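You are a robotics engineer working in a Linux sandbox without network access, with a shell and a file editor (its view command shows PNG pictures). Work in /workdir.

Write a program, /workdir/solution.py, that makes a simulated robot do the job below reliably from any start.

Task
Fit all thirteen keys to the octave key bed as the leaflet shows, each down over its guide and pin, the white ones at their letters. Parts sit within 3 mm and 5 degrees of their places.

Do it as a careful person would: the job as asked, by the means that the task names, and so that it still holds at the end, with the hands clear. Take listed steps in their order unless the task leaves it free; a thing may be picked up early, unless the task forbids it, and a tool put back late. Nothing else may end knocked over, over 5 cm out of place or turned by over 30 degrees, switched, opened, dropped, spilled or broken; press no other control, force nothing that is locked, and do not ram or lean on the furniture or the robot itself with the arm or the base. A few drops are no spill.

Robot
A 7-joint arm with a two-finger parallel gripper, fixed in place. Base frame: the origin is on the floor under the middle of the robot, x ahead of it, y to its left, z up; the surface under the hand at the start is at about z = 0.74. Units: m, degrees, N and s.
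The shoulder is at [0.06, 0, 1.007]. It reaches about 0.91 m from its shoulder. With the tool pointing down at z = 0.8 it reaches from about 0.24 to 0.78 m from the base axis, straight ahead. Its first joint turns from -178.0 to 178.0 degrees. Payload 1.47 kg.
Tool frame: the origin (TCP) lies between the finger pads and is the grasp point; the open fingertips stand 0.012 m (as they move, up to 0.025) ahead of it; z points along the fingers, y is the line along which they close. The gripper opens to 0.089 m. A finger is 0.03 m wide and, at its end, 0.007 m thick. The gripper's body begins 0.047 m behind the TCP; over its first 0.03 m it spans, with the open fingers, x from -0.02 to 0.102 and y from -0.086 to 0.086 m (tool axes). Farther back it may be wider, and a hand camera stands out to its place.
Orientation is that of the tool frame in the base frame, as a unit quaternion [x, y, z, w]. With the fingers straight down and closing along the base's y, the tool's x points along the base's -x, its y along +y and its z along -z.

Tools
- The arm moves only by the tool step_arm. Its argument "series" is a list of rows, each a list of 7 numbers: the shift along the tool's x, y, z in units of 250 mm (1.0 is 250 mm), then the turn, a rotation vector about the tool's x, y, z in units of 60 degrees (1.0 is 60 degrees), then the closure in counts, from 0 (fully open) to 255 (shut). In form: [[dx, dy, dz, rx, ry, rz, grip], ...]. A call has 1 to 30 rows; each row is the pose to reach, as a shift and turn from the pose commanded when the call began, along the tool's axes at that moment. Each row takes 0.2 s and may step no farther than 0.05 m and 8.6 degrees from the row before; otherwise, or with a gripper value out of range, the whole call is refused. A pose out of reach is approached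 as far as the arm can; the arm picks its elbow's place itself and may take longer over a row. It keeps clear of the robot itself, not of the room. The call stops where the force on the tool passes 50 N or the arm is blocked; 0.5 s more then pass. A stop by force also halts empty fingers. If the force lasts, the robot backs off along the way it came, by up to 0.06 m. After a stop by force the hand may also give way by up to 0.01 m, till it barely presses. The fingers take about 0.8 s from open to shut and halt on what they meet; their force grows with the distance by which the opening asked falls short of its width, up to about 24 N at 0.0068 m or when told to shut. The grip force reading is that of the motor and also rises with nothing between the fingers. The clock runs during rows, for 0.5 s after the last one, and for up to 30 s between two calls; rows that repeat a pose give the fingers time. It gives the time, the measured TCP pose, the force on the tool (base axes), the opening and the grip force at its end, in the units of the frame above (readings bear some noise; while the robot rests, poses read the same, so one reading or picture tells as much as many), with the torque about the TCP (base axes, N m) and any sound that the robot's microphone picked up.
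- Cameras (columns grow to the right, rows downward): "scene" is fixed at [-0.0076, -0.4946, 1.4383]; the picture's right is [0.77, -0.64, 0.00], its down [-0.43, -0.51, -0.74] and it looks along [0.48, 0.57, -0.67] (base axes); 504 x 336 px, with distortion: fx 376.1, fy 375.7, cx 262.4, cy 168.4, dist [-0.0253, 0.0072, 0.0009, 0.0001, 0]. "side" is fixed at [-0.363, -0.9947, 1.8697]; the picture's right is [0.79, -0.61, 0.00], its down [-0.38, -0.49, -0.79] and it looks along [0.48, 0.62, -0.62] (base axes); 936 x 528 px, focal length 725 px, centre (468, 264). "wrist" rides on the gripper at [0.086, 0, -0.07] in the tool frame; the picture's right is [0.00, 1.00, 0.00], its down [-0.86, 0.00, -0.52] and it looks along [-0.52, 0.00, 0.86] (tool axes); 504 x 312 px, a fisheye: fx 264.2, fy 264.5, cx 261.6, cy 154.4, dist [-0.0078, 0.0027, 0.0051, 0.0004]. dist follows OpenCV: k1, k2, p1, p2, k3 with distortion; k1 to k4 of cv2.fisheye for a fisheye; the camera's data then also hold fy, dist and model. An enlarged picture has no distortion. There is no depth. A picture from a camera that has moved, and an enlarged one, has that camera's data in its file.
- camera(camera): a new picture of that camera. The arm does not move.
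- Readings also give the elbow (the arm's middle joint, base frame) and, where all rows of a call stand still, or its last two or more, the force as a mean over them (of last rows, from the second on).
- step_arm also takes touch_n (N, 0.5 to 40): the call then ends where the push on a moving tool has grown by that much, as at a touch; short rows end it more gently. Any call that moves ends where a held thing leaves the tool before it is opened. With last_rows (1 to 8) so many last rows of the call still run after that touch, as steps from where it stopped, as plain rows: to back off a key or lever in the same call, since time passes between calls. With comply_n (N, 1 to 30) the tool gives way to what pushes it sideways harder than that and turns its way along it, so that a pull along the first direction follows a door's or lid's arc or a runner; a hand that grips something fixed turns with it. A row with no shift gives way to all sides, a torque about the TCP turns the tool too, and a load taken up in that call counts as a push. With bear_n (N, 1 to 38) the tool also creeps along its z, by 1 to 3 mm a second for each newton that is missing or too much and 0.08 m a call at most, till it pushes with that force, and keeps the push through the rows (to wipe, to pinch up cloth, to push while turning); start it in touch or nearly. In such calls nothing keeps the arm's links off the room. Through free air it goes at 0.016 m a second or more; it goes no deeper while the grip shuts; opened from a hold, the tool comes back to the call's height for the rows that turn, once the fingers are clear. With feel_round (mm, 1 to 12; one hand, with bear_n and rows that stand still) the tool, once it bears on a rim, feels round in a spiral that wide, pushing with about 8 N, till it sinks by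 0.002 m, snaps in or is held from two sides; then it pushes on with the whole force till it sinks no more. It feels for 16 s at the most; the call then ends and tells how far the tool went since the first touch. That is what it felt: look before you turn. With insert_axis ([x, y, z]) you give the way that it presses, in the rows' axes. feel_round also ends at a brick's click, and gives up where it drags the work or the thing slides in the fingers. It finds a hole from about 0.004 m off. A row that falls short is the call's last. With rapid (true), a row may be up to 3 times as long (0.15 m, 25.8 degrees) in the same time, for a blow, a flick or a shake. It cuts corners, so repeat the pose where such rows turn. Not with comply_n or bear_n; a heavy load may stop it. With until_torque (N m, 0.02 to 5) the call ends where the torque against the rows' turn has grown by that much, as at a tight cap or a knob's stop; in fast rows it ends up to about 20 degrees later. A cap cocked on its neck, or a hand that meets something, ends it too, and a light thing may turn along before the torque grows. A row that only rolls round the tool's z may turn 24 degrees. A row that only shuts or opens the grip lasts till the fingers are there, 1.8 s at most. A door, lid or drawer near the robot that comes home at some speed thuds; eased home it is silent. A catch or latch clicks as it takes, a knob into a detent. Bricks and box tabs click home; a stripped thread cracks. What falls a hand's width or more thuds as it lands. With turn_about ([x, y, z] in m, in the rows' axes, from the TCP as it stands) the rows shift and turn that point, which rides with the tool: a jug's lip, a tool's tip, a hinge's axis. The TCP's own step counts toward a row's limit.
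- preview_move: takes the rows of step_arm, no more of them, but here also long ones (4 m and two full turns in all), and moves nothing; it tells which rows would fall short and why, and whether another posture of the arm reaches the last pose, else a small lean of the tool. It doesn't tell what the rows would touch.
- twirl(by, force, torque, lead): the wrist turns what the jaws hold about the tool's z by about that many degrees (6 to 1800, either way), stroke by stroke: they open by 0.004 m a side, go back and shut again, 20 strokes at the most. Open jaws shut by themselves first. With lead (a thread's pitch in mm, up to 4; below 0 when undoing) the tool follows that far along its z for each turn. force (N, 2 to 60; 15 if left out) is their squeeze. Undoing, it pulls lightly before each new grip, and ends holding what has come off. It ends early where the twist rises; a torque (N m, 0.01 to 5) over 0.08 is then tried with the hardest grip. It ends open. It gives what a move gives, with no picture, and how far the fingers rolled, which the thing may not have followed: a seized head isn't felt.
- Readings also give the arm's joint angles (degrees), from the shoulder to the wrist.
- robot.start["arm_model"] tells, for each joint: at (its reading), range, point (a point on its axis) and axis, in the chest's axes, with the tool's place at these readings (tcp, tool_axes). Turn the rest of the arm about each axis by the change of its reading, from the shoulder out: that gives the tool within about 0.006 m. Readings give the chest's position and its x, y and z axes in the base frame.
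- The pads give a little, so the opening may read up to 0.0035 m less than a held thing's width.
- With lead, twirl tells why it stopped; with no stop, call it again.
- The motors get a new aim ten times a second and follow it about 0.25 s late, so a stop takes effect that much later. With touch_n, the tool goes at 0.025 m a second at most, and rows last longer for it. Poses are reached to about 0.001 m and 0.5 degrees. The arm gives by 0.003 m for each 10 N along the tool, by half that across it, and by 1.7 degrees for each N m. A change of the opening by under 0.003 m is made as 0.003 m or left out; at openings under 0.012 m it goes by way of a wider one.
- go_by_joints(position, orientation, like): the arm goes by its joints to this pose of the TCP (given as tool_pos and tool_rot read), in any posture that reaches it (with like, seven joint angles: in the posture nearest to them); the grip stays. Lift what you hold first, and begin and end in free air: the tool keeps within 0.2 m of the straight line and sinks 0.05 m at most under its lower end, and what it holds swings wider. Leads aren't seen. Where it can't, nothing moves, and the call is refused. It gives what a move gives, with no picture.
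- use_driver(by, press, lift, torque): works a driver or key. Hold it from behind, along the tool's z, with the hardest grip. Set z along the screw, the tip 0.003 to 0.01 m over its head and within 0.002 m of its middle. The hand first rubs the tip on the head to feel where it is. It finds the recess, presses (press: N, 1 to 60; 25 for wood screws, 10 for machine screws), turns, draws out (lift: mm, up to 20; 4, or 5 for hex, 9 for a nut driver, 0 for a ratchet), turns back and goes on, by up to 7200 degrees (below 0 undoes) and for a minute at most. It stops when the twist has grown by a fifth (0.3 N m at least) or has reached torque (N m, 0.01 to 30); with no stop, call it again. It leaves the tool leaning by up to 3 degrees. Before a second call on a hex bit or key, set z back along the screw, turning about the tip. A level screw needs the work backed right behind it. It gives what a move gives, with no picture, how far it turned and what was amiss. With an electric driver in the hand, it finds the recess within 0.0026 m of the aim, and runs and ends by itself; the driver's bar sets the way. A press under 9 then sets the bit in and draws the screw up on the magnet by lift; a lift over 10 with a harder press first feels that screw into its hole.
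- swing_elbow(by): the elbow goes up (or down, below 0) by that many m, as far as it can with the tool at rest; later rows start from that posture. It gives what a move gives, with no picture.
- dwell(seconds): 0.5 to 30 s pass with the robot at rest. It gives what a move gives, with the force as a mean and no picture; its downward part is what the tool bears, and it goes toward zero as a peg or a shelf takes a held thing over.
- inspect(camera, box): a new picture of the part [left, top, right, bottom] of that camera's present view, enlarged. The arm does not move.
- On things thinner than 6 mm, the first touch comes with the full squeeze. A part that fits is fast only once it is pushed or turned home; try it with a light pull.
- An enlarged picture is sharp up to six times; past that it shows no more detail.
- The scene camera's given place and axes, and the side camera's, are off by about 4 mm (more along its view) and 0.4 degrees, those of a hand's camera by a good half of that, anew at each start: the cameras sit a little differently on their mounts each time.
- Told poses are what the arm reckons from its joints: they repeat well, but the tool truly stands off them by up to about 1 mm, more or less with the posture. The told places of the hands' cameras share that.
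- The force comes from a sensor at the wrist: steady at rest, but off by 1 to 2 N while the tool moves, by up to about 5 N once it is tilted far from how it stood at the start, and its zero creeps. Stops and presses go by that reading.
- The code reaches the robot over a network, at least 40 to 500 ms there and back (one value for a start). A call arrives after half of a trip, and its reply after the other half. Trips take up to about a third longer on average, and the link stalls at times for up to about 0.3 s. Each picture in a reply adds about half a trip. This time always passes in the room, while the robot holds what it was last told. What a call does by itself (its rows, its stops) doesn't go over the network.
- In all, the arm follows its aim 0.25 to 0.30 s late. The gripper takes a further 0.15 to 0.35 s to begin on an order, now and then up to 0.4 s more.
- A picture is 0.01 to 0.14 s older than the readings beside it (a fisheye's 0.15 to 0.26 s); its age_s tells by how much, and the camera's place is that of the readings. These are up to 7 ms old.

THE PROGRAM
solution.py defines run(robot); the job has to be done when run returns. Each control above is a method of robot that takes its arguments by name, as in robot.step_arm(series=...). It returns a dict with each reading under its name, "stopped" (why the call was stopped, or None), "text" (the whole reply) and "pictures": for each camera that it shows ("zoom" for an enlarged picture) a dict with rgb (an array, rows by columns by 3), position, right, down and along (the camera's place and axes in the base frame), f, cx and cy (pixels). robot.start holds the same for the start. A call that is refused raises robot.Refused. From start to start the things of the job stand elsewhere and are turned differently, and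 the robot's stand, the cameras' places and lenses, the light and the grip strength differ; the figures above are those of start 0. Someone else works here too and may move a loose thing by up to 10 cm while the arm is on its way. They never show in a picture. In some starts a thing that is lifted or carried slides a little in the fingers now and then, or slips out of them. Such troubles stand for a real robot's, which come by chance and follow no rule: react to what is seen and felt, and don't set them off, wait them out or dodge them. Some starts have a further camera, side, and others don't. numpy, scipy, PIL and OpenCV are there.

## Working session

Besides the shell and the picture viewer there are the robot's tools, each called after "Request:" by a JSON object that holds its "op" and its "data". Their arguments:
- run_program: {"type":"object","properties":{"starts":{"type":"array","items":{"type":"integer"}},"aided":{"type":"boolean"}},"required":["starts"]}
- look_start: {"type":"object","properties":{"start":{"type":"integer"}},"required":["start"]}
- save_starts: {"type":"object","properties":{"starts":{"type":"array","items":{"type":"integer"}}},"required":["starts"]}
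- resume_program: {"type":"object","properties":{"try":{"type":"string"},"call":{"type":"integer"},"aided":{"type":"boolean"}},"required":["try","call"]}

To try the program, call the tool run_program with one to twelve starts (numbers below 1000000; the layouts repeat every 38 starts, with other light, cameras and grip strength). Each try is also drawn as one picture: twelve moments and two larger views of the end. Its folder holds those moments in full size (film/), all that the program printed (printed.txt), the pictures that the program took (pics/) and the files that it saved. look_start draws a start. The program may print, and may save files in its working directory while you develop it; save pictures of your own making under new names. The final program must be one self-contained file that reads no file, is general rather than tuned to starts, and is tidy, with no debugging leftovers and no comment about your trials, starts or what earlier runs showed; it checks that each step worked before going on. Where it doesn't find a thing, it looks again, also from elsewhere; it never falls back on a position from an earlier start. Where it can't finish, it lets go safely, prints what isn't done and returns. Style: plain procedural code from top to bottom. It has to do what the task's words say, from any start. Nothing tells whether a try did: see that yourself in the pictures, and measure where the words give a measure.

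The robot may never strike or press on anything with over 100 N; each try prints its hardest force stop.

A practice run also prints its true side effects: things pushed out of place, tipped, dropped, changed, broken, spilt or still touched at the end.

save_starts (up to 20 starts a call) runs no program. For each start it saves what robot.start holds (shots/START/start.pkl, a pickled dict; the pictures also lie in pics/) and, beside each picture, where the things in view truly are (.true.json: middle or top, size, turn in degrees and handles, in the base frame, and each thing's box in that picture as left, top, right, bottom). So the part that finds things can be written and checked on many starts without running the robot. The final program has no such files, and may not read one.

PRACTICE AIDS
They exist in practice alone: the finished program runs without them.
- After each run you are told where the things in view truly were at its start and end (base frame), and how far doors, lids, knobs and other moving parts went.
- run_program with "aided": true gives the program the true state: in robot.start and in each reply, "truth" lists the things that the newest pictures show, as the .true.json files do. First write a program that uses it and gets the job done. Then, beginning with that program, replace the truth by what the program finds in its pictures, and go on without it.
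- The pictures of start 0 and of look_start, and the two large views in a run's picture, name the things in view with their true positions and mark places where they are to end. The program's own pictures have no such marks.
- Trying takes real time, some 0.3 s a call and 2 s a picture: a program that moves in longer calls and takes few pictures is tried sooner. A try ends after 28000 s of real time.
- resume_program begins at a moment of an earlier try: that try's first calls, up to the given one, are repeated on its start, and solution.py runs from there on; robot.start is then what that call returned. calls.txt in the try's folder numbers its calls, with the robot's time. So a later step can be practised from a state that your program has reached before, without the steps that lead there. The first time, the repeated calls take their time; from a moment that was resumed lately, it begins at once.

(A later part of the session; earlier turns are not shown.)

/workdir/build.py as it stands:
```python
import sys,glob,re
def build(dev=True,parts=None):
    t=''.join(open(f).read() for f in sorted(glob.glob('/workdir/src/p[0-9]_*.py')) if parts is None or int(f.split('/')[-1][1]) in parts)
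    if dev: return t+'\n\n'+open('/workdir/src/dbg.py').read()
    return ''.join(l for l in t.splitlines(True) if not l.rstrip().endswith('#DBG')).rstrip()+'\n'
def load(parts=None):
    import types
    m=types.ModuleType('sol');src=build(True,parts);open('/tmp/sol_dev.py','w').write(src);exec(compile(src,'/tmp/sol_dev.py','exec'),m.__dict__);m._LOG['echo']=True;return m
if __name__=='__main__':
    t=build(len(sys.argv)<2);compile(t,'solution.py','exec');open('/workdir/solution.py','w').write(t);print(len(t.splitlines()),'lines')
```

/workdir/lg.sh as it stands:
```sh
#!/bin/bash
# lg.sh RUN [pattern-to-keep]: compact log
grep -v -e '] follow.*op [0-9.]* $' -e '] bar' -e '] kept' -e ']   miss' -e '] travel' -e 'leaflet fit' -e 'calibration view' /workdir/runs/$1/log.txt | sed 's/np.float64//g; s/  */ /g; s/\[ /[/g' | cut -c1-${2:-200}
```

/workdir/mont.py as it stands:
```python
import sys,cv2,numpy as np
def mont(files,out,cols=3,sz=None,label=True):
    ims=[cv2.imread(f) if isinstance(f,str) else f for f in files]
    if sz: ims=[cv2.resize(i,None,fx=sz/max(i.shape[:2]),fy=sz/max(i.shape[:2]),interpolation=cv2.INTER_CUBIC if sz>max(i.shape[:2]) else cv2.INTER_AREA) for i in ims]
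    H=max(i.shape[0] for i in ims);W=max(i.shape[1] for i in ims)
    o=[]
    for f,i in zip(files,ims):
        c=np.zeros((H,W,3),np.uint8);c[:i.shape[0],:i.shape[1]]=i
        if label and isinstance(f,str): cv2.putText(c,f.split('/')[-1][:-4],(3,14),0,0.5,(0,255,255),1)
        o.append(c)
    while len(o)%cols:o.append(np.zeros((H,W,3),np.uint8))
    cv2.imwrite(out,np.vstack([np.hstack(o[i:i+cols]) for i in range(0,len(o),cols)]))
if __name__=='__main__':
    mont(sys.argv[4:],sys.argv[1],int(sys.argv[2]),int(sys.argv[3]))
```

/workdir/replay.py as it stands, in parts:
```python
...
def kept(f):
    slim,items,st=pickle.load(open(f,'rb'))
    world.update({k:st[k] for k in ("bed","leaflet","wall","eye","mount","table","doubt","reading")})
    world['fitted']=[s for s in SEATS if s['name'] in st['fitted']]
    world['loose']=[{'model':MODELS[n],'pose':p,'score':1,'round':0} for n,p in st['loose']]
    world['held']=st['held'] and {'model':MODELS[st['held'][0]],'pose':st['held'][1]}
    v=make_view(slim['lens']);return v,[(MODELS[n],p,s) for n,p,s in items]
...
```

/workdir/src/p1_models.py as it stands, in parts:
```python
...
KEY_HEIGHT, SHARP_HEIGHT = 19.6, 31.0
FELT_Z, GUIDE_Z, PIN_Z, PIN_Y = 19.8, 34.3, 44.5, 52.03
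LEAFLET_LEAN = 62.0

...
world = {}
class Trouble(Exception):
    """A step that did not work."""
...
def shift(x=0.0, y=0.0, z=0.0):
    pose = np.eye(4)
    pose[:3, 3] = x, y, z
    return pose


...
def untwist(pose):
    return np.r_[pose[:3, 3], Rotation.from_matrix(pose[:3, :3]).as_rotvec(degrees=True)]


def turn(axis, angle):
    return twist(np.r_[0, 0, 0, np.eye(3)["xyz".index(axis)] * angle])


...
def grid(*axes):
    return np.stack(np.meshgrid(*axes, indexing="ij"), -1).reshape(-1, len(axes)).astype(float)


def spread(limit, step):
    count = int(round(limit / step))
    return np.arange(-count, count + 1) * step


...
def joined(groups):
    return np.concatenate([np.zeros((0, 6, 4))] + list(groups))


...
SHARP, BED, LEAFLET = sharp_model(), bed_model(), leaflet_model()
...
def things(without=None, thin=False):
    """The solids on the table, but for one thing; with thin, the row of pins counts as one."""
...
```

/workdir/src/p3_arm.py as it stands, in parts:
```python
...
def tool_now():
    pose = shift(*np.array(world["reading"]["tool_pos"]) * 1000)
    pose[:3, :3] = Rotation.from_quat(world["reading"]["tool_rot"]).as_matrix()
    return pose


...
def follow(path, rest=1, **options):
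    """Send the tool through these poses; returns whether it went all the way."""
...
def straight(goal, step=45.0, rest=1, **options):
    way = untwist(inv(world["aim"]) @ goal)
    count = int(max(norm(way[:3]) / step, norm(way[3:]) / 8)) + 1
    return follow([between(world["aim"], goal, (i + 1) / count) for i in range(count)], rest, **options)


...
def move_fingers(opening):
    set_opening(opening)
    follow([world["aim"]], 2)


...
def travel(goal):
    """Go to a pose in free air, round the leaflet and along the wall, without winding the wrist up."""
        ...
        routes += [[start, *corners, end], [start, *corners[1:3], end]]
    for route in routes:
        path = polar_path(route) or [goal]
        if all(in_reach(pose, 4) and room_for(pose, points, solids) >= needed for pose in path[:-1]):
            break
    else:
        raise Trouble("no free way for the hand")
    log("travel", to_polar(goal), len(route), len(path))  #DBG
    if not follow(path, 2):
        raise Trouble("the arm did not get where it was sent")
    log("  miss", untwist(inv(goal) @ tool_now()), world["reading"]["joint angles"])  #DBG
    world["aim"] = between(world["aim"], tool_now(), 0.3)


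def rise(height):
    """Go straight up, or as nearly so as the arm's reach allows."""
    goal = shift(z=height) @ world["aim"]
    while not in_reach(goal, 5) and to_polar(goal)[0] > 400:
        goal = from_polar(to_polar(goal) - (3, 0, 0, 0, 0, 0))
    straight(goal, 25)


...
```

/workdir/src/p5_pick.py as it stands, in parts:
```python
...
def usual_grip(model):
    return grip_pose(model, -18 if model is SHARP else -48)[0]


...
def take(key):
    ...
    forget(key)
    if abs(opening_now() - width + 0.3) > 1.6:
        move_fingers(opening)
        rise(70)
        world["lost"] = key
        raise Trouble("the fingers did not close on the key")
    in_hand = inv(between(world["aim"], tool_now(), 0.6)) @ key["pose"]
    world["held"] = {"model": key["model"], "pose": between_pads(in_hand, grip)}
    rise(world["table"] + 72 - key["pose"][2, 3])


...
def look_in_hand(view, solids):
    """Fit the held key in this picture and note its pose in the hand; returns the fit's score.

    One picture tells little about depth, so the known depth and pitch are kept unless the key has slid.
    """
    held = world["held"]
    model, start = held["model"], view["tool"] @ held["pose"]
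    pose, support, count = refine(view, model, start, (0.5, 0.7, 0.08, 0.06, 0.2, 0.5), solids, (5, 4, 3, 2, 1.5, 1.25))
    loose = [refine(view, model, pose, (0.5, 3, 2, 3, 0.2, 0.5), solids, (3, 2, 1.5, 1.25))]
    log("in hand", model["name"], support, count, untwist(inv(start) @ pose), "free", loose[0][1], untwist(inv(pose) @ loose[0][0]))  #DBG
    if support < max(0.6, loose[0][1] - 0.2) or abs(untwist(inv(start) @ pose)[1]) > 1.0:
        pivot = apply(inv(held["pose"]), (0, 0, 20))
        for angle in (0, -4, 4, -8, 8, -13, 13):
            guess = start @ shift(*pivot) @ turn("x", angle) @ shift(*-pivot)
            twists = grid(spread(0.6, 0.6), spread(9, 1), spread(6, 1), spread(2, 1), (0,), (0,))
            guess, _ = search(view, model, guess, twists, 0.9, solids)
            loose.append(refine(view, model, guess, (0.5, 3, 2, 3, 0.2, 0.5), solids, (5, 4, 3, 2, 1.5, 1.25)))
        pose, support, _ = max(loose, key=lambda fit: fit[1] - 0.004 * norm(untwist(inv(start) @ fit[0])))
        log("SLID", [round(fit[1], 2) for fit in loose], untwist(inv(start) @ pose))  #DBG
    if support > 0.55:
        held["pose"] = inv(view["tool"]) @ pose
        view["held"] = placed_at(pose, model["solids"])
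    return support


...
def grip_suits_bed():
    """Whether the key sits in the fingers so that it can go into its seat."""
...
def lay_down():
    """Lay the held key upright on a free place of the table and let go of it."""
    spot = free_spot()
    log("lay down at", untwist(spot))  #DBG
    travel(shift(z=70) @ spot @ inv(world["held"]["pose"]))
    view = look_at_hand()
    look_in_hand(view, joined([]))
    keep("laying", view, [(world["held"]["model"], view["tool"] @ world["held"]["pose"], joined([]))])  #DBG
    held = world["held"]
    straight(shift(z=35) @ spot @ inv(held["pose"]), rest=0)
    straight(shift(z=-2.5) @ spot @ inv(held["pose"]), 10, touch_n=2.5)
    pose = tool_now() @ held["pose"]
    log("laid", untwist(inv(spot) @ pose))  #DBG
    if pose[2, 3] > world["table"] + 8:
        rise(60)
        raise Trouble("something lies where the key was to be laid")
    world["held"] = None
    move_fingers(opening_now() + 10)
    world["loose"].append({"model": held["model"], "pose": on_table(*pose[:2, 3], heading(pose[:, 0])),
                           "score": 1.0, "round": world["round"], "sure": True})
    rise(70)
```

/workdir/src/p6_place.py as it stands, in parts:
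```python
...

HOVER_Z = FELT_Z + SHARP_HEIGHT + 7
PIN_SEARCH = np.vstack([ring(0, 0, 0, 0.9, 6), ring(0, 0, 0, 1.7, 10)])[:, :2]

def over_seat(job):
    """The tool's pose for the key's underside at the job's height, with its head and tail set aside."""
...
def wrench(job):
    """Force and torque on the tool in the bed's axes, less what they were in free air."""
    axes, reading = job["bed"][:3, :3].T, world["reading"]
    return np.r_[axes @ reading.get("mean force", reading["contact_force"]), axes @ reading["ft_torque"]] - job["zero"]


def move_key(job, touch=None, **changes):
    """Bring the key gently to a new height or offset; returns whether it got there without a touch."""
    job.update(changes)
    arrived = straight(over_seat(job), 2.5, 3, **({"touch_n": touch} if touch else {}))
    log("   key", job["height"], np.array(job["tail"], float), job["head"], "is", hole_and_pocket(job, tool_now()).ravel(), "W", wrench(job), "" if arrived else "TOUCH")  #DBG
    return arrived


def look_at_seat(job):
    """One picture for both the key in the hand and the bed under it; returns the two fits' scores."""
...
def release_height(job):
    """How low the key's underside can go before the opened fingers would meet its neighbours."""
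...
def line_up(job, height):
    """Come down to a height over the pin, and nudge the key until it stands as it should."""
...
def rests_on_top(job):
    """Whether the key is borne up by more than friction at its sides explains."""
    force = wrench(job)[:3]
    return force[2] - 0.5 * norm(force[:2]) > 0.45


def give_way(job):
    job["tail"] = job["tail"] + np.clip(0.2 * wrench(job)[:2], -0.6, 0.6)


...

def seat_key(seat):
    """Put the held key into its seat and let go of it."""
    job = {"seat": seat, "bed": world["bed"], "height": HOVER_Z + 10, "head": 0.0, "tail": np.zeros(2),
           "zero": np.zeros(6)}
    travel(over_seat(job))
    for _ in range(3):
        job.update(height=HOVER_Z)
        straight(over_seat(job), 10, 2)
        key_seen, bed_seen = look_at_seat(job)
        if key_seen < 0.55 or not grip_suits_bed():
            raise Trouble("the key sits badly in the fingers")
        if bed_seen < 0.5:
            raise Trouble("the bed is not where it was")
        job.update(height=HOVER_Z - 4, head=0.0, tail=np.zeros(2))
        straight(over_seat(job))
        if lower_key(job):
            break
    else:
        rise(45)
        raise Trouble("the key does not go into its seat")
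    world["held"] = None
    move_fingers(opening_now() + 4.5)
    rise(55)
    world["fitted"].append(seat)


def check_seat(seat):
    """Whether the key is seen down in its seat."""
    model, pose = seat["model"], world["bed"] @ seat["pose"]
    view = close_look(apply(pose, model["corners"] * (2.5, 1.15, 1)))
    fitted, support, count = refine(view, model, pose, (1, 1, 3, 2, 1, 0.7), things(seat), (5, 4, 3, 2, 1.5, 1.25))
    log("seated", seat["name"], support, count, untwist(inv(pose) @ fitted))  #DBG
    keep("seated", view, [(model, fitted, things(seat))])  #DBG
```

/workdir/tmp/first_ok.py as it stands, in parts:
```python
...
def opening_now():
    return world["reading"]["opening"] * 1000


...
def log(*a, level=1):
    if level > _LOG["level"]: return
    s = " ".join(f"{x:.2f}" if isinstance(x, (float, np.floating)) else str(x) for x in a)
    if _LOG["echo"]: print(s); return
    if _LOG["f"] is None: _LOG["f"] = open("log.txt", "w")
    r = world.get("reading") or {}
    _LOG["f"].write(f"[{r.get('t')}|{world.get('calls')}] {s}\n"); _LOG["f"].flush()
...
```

View /tmp/a.jpg

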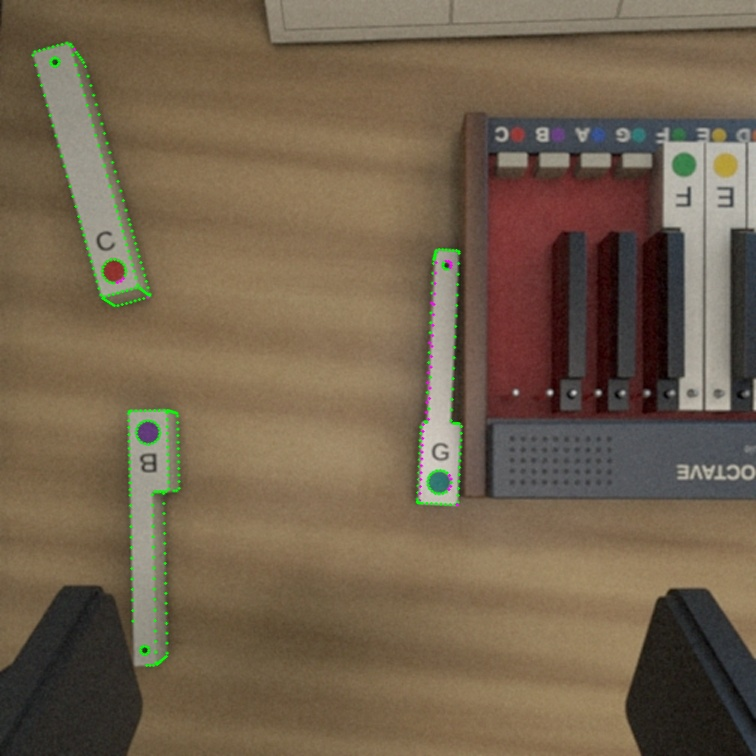

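```bash
cd /workdir; grep -E "follow|travel" runs/013_start2/log.txt | grep -E "\|(11[6-9]|12[0-5])\]" | sed 's/  */ /g' | cut -c1-260; echo; grep -E "follow" runs/013_start2/log.txt | grep -E "\|(4[0-2]|6[0-2]|8[3-6]|10[3-6]|14[1-4]|16[0-4])\]" | sed 's/  */ /g' | cut -c1-130; python3 - <<'E'
import pickle
s=pickle.load(open('shots/2/start.pkl','rb'))
print([ (j['range']) for j in s['arm_model']['joints']] if 'joints' in s['arm_model'] else s['arm_model'])
E
```

```text
[205.9|116] travel [439.29 80.19 862.3 0.04 -0.01 -28.63] 2 24
[211.9|117] follow 26 {} miss [ 0.69 0. 1.1 -0.24 0.16 -0.03] q [76.7, 3.0, 3.5, 132.3, -0.6, 44.8, 29.1] F [0.0, 0.2, -0.3] [-0.04, 0.02, 0.0] op 0.02 
[211.9|118] travel [438.94 80.25 819.07 0.05 -0.03 -29.03] 2 2
[213.7|119] follow 4 {} miss [-0.53 0.14 1.07 -0.31 0. 0.14] q [76.4, 8.1, 3.9, 134.5, -1.3, 37.5, 30.2] F [0.2, 0.3, 0.0] [-0.04, 0.05, 0.0] op 0.02 
[216.2|120] follow 4 {'touch_n': 3} miss [ 0.01 0.34 0.87 -0.31 0. 0.14] q [79.2, 14.1, 1.0, 135.3, -0.9, 30.7, 29.9] F [-0.1, 0.4, -0.2] [-0.06, 0.0, 0.01] op 0.02 
[217.9|121] follow 3 {} miss [ 0.19 0.08 0.67 -0.05 0.26 0.14] q [79.1, 14.0, 1.1, 135.5, -0.7, 30.4, 29.7] F [0.0, 0.2, 0.0] [-0.03, 0.02, 0.01] op 0.01 
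[219.3|122] follow 4 {} miss [-0. -0.16 0.34 -0.05 0.26 0.14] q [78.3, 4.2, 2.0, 133.2, -0.3, 42.5, 29.4] F [0.3, 0.1, -0.4] [-0.02, 0.06, 0.01] op 0.01 
[219.3|122] travel [559.51 52.99 844.87 0.07 0.24 175.58] 2 24
[225.2|123] follow 26 {} miss [-0.14 5.59 -2.22 -1.26 0.16 0.41] q [42.8, 25.4, 11.6, 104.3, -4.7, 51.2, -171.9] F [-5.5, 5.2, 3.4] [0.18, 0.65, -0.45] op 0.02 
[225.2|123] travel [406.55 56.4 847.04 0.15 0.01 92.52] 2 11
[228.5|124] follow 13 {} miss [-6.49 -1.61 3.22 -0.05 -1.21 -0.7 ] q [49.1, -1.0, 6.8, 140.5, -1.5, 40.3, -92.5] F [0.3, 0.4, -0.8] [-0.07, 0.05, 0.01] op 0.01 
[228.5|124] travel [406.55 56.4 847.04 0.15 0.01 92.52] 2 1
[229.8|125] follow 3 {} miss [-0.29 0.14 -0.57 -0.11 -0.12 0.25] q [49.3, -1.2, 7.0, 140.0, 0.2, 41.1, -92.6] F [0.2, 0.5, -0.5] [-0.08, 0.03, 0.0] op 0.01 

[70.5|40] follow 4 {} miss [-0.04 -0.23 -0.08 0.12 -0.09 -0.18] q [27.7, 28.5, -20.7, 106.3, 13.1, 47.7, -70.1] F [-0.1, 0.5, -0.1
[73.0|41] follow 5 {'touch_n': 3} miss [ 0.27 -0.24 0.12 0.12 -0.09 0.3 ] q [26.3, 32.9, -18.8, 107.0, 15.0, 42.5, -70.7] F [0.4, 
[74.7|42] follow 3 {} miss [ 0.31 -0.15 0.12 0.12 -0.09 0.23] q [26.4, 32.9, -18.8, 107.0, 14.9, 42.6, -70.7] F [0.4, 0.3, 0.1] [-
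[107.9|60] follow 4 {'touch_n': 3} miss [ 0.21 0.04 -0.49 -0.17 0.08 0.28] q [42.7, 45.7, -18.8, 85.0, 17.0, 51.9, -19.5] F [0.0, 
[109.8|61] follow 3 {} miss [ 0.22 0.18 -0.59 0.41 0.16 0.28] q [42.4, 45.7, -18.5, 85.0, 17.4, 52.0, -19.9] F [0.3, 0.5, 0.5] [-0
[111.2|62] follow 4 {} miss [ 0.02 0.92 -0.26 0.41 0.16 0.28] q [42.6, 39.5, -19.5, 82.7, 14.7, 60.2, -18.4] F [0.3, 0.2, -0.3] [-
[148.5|83] follow 3 {} miss [ 0.01 -0.43 -0.19 -0.18 0.27 0.09] q [76.2, 52.3, -12.6, 71.7, 11.7, 57.0, 12.8] F [0.0, 0.6, 0.1] [-
[149.9|84] follow 4 {} miss [-0.32 0.12 -0.67 -0.18 0.27 0.09] q [76.0, 46.7, -12.8, 69.1, 10.1, 65.0, 13.6] F [0.1, 0.2, -0.3] [-
[156.0|85] follow 27 {} miss [ 0.48 0.06 -0.56 0.1 -0.36 -0.2 ] q [92.3, 36.7, -53.2, 103.7, 34.6, 57.4, 156.3] F [0.1, 0.1, -0.4]
[157.4|86] follow 4 {} miss [ 0.02 0.3 -0.26 0.1 -0.36 -0.2 ] q [91.8, 37.6, -52.3, 104.0, 35.4, 56.3, 155.8] F [0.1, 0.3, 0.2] [-
[185.4|103] follow 4 {} miss [-0.41 0.17 -0.05 0.07 0.18 0.11] q [71.7, -12.6, -57.6, 145.6, -15.8, 42.3, -36.9] F [-0.2, 0.1, -0.
[191.0|104] follow 25 {} miss [ 0.1 0. 0.59 -0.14 -0.04 0. ] q [42.7, 24.9, 8.4, 105.1, -4.3, 50.5, -175.5] F [0.4, 0.3, -0.5] [-0
[192.3|105] follow 3 {} miss [ 0.3 -0.06 -0.2 -0.14 -0.04 0. ] q [42.7, 25.7, 8.3, 105.5, -4.5, 49.3, -175.4] F [0.1, 0.1, -0.2] [
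[250.3|141] follow 4 {} miss [-0.19 -0.12 -0.47 0.06 -0.16 0.02] q [45.9, -1.4, 10.5, 139.7, 0.1, 41.8, -93.1] F [0.2, 0.7, -0.4] 
[253.6|142] follow 13 {} miss [ 0.02 -0.44 -0.1 0.21 -0.06 0.05] q [40.8, 25.3, 13.7, 104.9, -7.8, 50.6, -170.2] F [0.2, 0.8, -0.7
[255.0|143] follow 4 {} miss [ 0.42 -0.28 -0.2 0.21 -0.06 0.05] q [40.8, 26.2, 13.7, 105.4, -8.2, 49.3, -169.9] F [0.1, 0.4, -0.2]
[280.8|160] follow 5 {'touch_n': 3} miss [-0.24 0.16 -0.14 0.17 0.03 -0.04] q [29.0, -1.0, 0.6, 155.8, 0.1, 25.3, -73.6] F [-0.2, 
[282.6|161] follow 3 {} miss [-0.24 0.16 -0.24 0.17 0.03 -0.04] q [29.0, -1.0, 0.6, 155.8, 0.1, 25.4, -73.5] F [-0.2, 0.6, 0.1] [-
[284.1|162] follow 4 {} miss [-0.4 0.84 -0.53 0.19 -0.13 -0.04] q [28.9, -13.7, 0.8, 152.9, 0.3, 41.0, -73.7] F [-0.1, 0.4, -0.4] 
[290.7|163] follow 30 {} miss [ 0.05 -0.83 -0.21 -0.2 0.14 0.04] q [46.0, 33.0, -8.0, 92.3, 5.5, 55.3, 152.8] F [0.0, -0.1, -0.7] 
[292.1|164] follow 4 {} miss [-0.62 -0.46 -0.08 -0.25 0. 0.05] q [48.1, 36.5, -10.4, 86.9, 7.7, 57.4, 167.0] F [0.2, 0.7, -0.7] [-
{'at': [90.92, -35.78, -67.15, 120.4, -33.59, 77.57, -143.48], 'range': [[-175.0, 175.0], [-116.0, 118.0], [-175.0, 175.0], [-3.0, 181.0], [-175.0, 175.0], [-95.0, 178.0], [-175.0, 175.0]], 'point': [[0.06, 0.0, 0.0], [0.06, 0.0, 0.0], [0.0628, -0.1713, 0.2377], [0.1109, -0.154, 0.2496], [0.4165, 0.0187, 0.2392], [0.4165, 0.0187, 0.2392], [0.4778, 0.0637, 0.1423]], 'axis': [[0.0, 0.0, 1.0], [-0.9999, -0.0161, 0.0], [0.0094, -0.5845, 0.8113], [-0.4003, 0.7413, 0.5387], [0.7856, 0.5803, -0.2147], [-0.5945, 0.8041, -0.0019], [0.0015, -0.0013, -1.0]], 'slides': [False, False, False, False, False, False, False], 'tcp': [0.478, 0.0635, -0.0075], 'tool_axes': [[-1.0, 0.0007, -0.0015], [0.0007, 1.0, -0.0013], [0.0015, -0.0013, -1.0]]}
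```

```bash
cd /workdir; ./lg.sh 013_start0 230 | sed -n '/===== G$/,/===== A$/p' | grep -v " key [0-9]" | head -30; echo; ./lg.sh 013_start31 330 | sed -n '/===== A$/,/===== B$/p' | grep -v " key [0-9]" | head -30;  grep -E "follow" runs/013_start31/log.txt | grep -E "\|(26[6-9])\]" | sed 's/  */ /g' | cut -c1-460
```

```text
[410.3|225] ===== G
[410.3|225] grip G 0.00 [-0. -48. 36.9 127.28 127.28 0. ] 32.60
[413.1|227] confirm G [0.99] [-0.11 0.05 0.18 -0.01 0. 0.03]
[420.3|230] gripped 0.00 22.60 20.00 [0.36 0.08 0.04 -0.1 0.02 -0.18]
[424.1|232] TROUBLE G the fingers did not close on the key
[426.6|234] keys [('high C', 0.97, 504, 414, -123), ('G', 0.97, 521, 333, -83), ('high C', 0.97, 504, 414, -123)]
[426.6|234] grip G 0.00 [-0. -48. 36.9 127.28 127.28 0. ] 32.60
[430.1|236] confirm G [0.99] [0.08 -0.51 0.4 -0.03 -0. 0.01]
[437.2|239] gripped 22.30 22.60 24.00 [0.48 -0.39 -0.37 -0.03 0.14 0.02]
[443.6|243] in hand G 1.00 67 [-0.07 0.18 0.01 -0.02 -0.03 -0.05] free 0.99 [-0.01 0.1 -0.18 -0.35 0.02 0.01]
[443.6|243] bed from here 0.90 91 [-0.23 -0.09 -0.16 0.02 0.01 0. ] aim [0.08 -0.44 -0.52 0.01 0.25 0.13]
[463.6|255] in hand G 0.98 63 [0.02 0.04 0. -0.03 -0. -0.03] free 0.98 [-0.01 -0.3 -0.48 -0.33 -0. 0.01]
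[463.6|255] bed from here 0.95 58 [-0.42 0.4 -0.04 0. -0.01 -0.04] aim [0.21 -0.37 -0.1 0.04 -0.11 -0.1 ]
[463.6|255] before letting go [-0.23 -0.34 28.75 -0.12 -0.34 29.03]
[467.9|258] seated G 1.00 85 [0.07 -0.75 -0.04 -0.14 -0.11 0.29]
[467.9|258] ===== A

[417.2|262] ===== A
[417.2|262] grip A 0.00 [-0. -48. 36.9 127.28 127.28 0. ] 32.60
[420.2|264] confirm A [1.0] [0.06 -0.53 0.05 0.02 0. 0.02]
[426.5|267] gripped 22.40 22.60 27.60 [0.11 -0.5 0.04 -0.02 -0.26 0.13]
[427.8|268] follow 4 {} miss [-0.09 -0.13 0.58 0.04 -0.12 0.13] q [1.6, 41.3, 34.7, 85.5, -25.4, 61.2, 0.5] F [0.1, -0.5, -0.3] [0.07, 0.0, -0.01] op 0.00 stopped in row 4: the held thing left the tool; the commanded pose is now the measured one
[427.8|268] TROUBLE A the key slipped out of the fingers
[429.9|270] keys [('A', 1.0, 647, 315, -47)]
[429.9|270] grip A 0.00 [-0. -48. 36.9 127.28 127.28 0. ] 32.60
[432.9|272] confirm A [0.99] [-0.01 -0.39 0.13 0. -0. 0.03]
[439.2|275] gripped 22.40 22.60 28.00 [-0.11 -0.22 -0.13 0.04 -0.1 0.01]
[444.6|279] in hand A 0.99 69 [0.02 -0.4 0.03 -0.02 -0.01 -0.06] free 0.99 [-0. 0.19 0.18 -0.11 0. -0. ]
[444.6|279] bed from here 0.81 77 [0.56 -0.22 -0.14 0. 0.01 -0.07] aim [-0.53 -0.08 0.08 -0.04 -0.09 0.2 ]
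[457.8|288] in hand A 1.00 63 [0.03 -0.02 0.01 -0.02 0.01 -0.05] free 0.98 [-0. -0.09 -0.18 -0.21 0.01 -0. ]
[457.8|288] bed from here 0.84 45 [0.51 0.15 -0.07 0. -0. -0.16] aim [0.38 0.01 -0.33 -0.04 -0.13 -0.3 ]
[457.8|288] before letting go [-0.46 0.07 28.98 0.29 0.06 29.31]
[461.1|291] seated A 0.97 90 [0.9 -0.9 0.29 0.02 0.01 0.13]
[461.1|291] ===== B
[424.6|266] follow 4 {'touch_n': 3} miss [ 0.17 -0.57 0.14 0.04 -0.12 0.02] q [2.7, 47.6, 32.3, 87.4, -29.4, 53.8, 2.7] F [-0.1, -0.2, 0.2] [0.02, -0.04, 0.0] op 0.03 
[426.5|267] follow 3 {} miss [ 0.11 -0.5 0.04 -0.02 -0.26 0.13] q [2.8, 47.6, 32.3, 87.3, -29.4, 53.9, 2.7] F [-0.3, 0.0, 0.4] [-0.02, -0.02, 0.0] op 0.02 
[427.8|268] follow 4 {} miss [-0.09 -0.13 0.58 0.04 -0.12 0.13] q [1.6, 41.3, 34.7, 85.5, -25.4, 61.2, 0.5] F [0.1, -0.5, -0.3] [0.07, 0.0, -0.01] op 0.00 stopped in row 4: the held thing left the tool; the commanded pose is now the measured one
[429.9|269] follow 7 {} miss [-0.12 -0.33 0.14 -0.05 0.11 -0.08] q [-29.0, 1.9, 53.6, 116.4, 14.3, 33.6, -28.3] F [0.0, -0.2, 0.2] [0.01, -0.02, 0.01] op 0.09 
```

```bash
cd /workdir; ls runs/013_start2/dbg/*laying*jpg runs/013_start2/dbg/*seat.jpg | head -12; grep -n -B2 -A1 "SLID" runs/013_start2/log.txt | grep kept; grep -h "kept" runs/013_start2/log.txt | grep -E "\|(87|126|131|144)\]"; python3 mont.py /tmp/a.jpg 3 500 $(grep -h "kept" runs/013_start2/log.txt | grep -E "\|(87|126|131)\]" | awk '{print "runs/013_start2/"$3".jpg"}')
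```

```text
runs/013_start2/dbg/020_seat.jpg
runs/013_start2/dbg/021_seat.jpg
runs/013_start2/dbg/024_seat.jpg
runs/013_start2/dbg/025_seat.jpg
runs/013_start2/dbg/028_seat.jpg
runs/013_start2/dbg/029_seat.jpg
runs/013_start2/dbg/032_seat.jpg
runs/013_start2/dbg/033_seat.jpg
runs/013_start2/dbg/036_laying.jpg
runs/013_start2/dbg/037_laying.jpg
runs/013_start2/dbg/039_seat.jpg
runs/013_start2/dbg/040_seat.jpg
418-[229.8|126] kept dbg/036_laying
430-[235.1|131] kept dbg/037_laying
[157.4|87] kept dbg/028_seat
[229.8|126] kept dbg/036_laying
[235.1|131] kept dbg/037_laying
[255.0|144] kept dbg/039_seat
```

View /tmp/a.jpg

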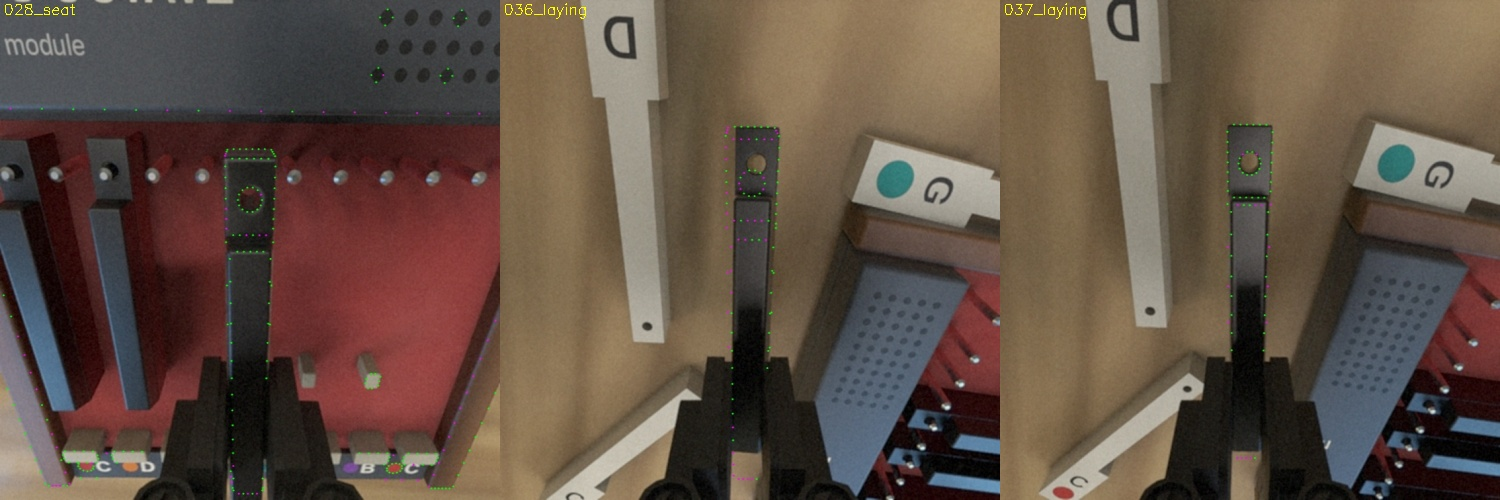

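```bash
cd /workdir; python3 - <<'E'
s=open('src/p6_place.py').read()
a=s.index('def give_way'); b=s.index('def seat_key')
s=s[:a]+'''def tail_bears(job):
    """Whether it is the tail that rests on something, rather than the head."""
    _, push, _, torque, _, _ = wrench(job)
    return torque - 0.037 * push > (-0.04 if job["height"] > PIN_Z - 4.5 else 0.09)


def feel_round(job, tails, heads):
    """While the key rests on the tip of its pin or on an edge, try the next offset; returns whether it came free."""
    push = wrench(job)[:2]
    while rests_on_top(job):
        if not (tails and heads):
            return False
        if tail_bears(job):
            tails.sort(key=lambda tail: 3 * norm(tail) + norm(tail - job["tail"]) - np.clip(push @ tail, -1, 1))
            move_key(job, tail=tails.pop(0))
        else:
            move_key(job, head=heads.pop(0))
    job["tail"] = job["tail"] + np.clip(0.2 * wrench(job)[:2], -0.6, 0.6)
    return True


def lower_key(job):
    """Lower the key step by step over its pin, past its neighbour and over its guide; returns whether it went in."""
    beside = job["seat"]["model"]["white"] not in (None, 0)
    job.update(tail=np.zeros(2), head=0.8 * beside)
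    line_up(job, PIN_Z + 5.5)
    job["zero"] = job["zero"] + wrench(job)
    tails, heads = list(PIN_SEARCH), [1.5, 2.2, 0.0] * beside + [0.8, -0.8, 1.5, -1.5]
    for height in np.arange(PIN_Z + 2.6, GUIDE_Z - 3, -2.2):
        if beside and height < GUIDE_Z + 2.5 < job["height"]:
            job["head"], heads = -0.1, [-0.8, 0.7, -1.5, 1.4]
        move_key(job, height=height)
        if not feel_round(job, tails, heads):
            return False
    move_key(job, 4, height=release_height(job))
    look_at_seat(job)
    log("before letting go", job["seen"].ravel())  #DBG
    return job["seen"][0, 2] < PIN_Z - 7 and job["seen"][1, 2] < GUIDE_Z - 2


'''+s[b:]
a=s.index('def seat_key'); b=s.index('def check_seat')
s=s[:a]+'''def hover(job, height):
    """Hold the key at a height over its seat, and see that it sits well in the fingers and the bed is there."""
    job.update(height=height)
    straight(over_seat(job), 10, 2)
    key_seen, bed_seen = look_at_seat(job)
    if key_seen < 0.55 or not grip_suits_bed():
        raise Trouble("the key sits badly in the fingers")
    if bed_seen < 0.5:
        raise Trouble("the bed is not where it was")


def seat_key(seat):
    """Put the held key into its seat and let go of it."""
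    job = {"seat": seat, "bed": world["bed"], "height": CARRY_Z, "head": 0.0, "tail": np.zeros(2), "zero": np.zeros(6)}
    travel(over_seat(job))
    hover(job, CARRY_Z)
    for _ in range(3):
        hover(job, HOVER_Z)
        if lower_key(job):
            break
    else:
        rise(CARRY_Z - job["height"])
        raise Trouble("the key does not go into its seat")
    world["held"] = None
    move_fingers(opening_now() + 4.5)
    rise(55)
    world["fitted"].append(seat)


'''+s[b:]
s=s.replace("HOVER_Z = FELT_Z + SHARP_HEIGHT + 7\n","HOVER_Z = FELT_Z + SHARP_HEIGHT + 7\n")
open('src/p6_place.py','w').write(s)
s=open('src/p1_models.py').read()
s=s.replace("LEAFLET_LEAN = 62.0","CARRY_Z = 88.0\nLEAFLET_LEAN = 62.0")
open('src/p1_models.py','w').write(s)
s=open('src/p5_pick.py').read()
s=s.replace('rise(world["table"] + 72 - key["pose"][2, 3])','rise(CARRY_Z)')
s=s.replace('travel(shift(z=70) @ spot','travel(shift(z=CARRY_Z) @ spot')
s=s.replace('''        for angle in (0, -4, 4, -8, 8, -13, 13):
            guess = start @ shift(*pivot) @ turn("x", angle) @ shift(*-pivot)
            twists = grid(spread(0.6, 0.6), spread(9, 1), spread(6, 1), spread(2, 1), (0,), (0,))''','''        twists = grid(spread(0.6, 0.6), spread(9, 1), spread(5, 1), spread(2, 1), (0,), (0,))
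        for angle, drop in itertools.product((0, -4, 4, -8, 8, -13, 13, -18, -24), (0, 10)):
            guess = start @ shift(*pivot - (0, 0, drop)) @ turn("x", angle) @ shift(*-pivot)''')
open('src/p5_pick.py','w').write(s)
s=open('src/p3_arm.py').read()
s=s.replace('''    if not follow(path, 2):
        raise''','''    if not follow(path, 2) and (world["reading"]["stopped"] or norm((tool_now() - goal)[:3, 3]) > 25 or not straight(goal, rest=3)):
        raise''')
open('src/p3_arm.py','w').write(s)
E
python3 build.py; cat replay.py; cat > /tmp/x.py <<'E'
from replay import *
import time
for n in ("036_laying","037_laying","028_seat"):
    view,items=kept(f"runs/013_start2/dbg/{n}.pkl")
    world["held"]={"model":SHARP,"pose":inv(usual_grip(SHARP))}
    t=time.time(); print(look_in_hand(view,joined([]) if 'lay' in n else things()), time.time()-t, untwist(usual_grip(SHARP)@world["held"]["pose"]))
E
python3 - < /tmp/x.py
```

```text
1478 lines
"""Load kept views of a run: views(run) -> list of (name, view, items, state); sets world."""
import sys,glob,os,json,pickle; sys.path.insert(0,'/workdir')
from build import load
m=load();globals().update({k:v for k,v in m.__dict__.items() if not k.startswith('__')})
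MODELS={x['name']:x for x in WHITES+[SHARP]};MODELS['bed']=BED
def kept(f):
    slim,items,st=pickle.load(open(f,'rb'))
    world.update({k:st[k] for k in ("bed","leaflet","wall","eye","mount","table","doubt","reading")})
    world['fitted']=[s for s in SEATS if s['name'] in st['fitted']]
    world['loose']=[{'model':MODELS[n],'pose':p,'score':1,'round':0} for n,p in st['loose']]
    world['held']=st['held'] and {'model':MODELS[st['held'][0]],'pose':st['held'][1]}
    v=make_view(slim['lens']);return v,[(MODELS[n],p,s) for n,p,s in items]
def show(view,items,box=None,sc=4,gamma=.6):
    im=np.uint8(255*(view['rgb'][:,:,::-1]/255)**gamma)
    x0,y0,x1,y1=box or (0,0,im.shape[1],im.shape[0])
    im=cv2.resize(im[y0:y1,x0:x1],None,fx=sc,fy=sc,interpolation=cv2.INTER_CUBIC)
    for (model,pose,solids),c in zip(items,[(0,255,0),(255,0,255),(0,255,255)]*9):
        _,sp,_,_=seen_edges(view,model,pose,solids)
        for p in (sp-(x0,y0)+.5)*sc-.5: cv2.circle(im,(int(p[0]*16),int(p[1]*16)),20,c,-1,cv2.LINE_AA,4)
    return im
in hand sharp 0.38 78 [ 0.34 -0.4   0.    0.    0.06  0.06] free 0.50 [ 0.1  -0.88 -0.7  -1.27  0.06 -0.07]
SLID [0.5, 0.56, 0.65, 0.57, 0.77, 0.53, 0.62, 0.5, 0.69, 0.52, 0.54, 0.61, 0.78, 0.55, 0.53, 0.49, 0.79, 0.47, 0.61] [  0.92   1.02 -20.25 -10.8   -0.31  -1.53]
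0.7922077922077922 0.34274744987487793 [  0.92   1.02 -20.25 -10.8   -0.31  -1.53]
in hand sharp 0.41 83 [ 0.59 -1.28  0.01  0.01  0.01 -0.57] free 0.42 [ 0.02 -0.66 -0.63 -0.22 -0.01 -0.01]
SLID [0.42, 0.4, 0.8, 0.8, 0.76, 0.38, 0.8, 0.78, 0.76, 0.48, 0.59, 0.69, 0.8, 0.39, 0.49, 0.74, 0.77, 0.77, 0.77] [  0.1    2.23 -11.24 -11.28  -0.06  -0.29]
0.7972972972972973 0.35380077362060547 [  0.1    2.23 -11.24 -11.28  -0.06  -0.29]
in hand sharp 0.49 99 [ 0.16  0.21 -0.02 -0.01  0.04  0.06] free 0.78 [ 0.2  -1.01 -3.63 -0.91  0.09  0.19]
SLID [0.78, 0.85, 0.84, 0.82, 0.82, 0.64, 0.69, 0.73, 0.76, 0.76, 0.65, 0.81, 0.85, 0.68, 0.65, 0.74, 0.78, 0.7, 0.62] [ 0.39 -1.19 -4.75 -2.71  0.11  0.13]
0.8484848484848485 0.37839674949645996 [ 0.39 -1.19 -4.75 -2.71  0.11  0.13]
```

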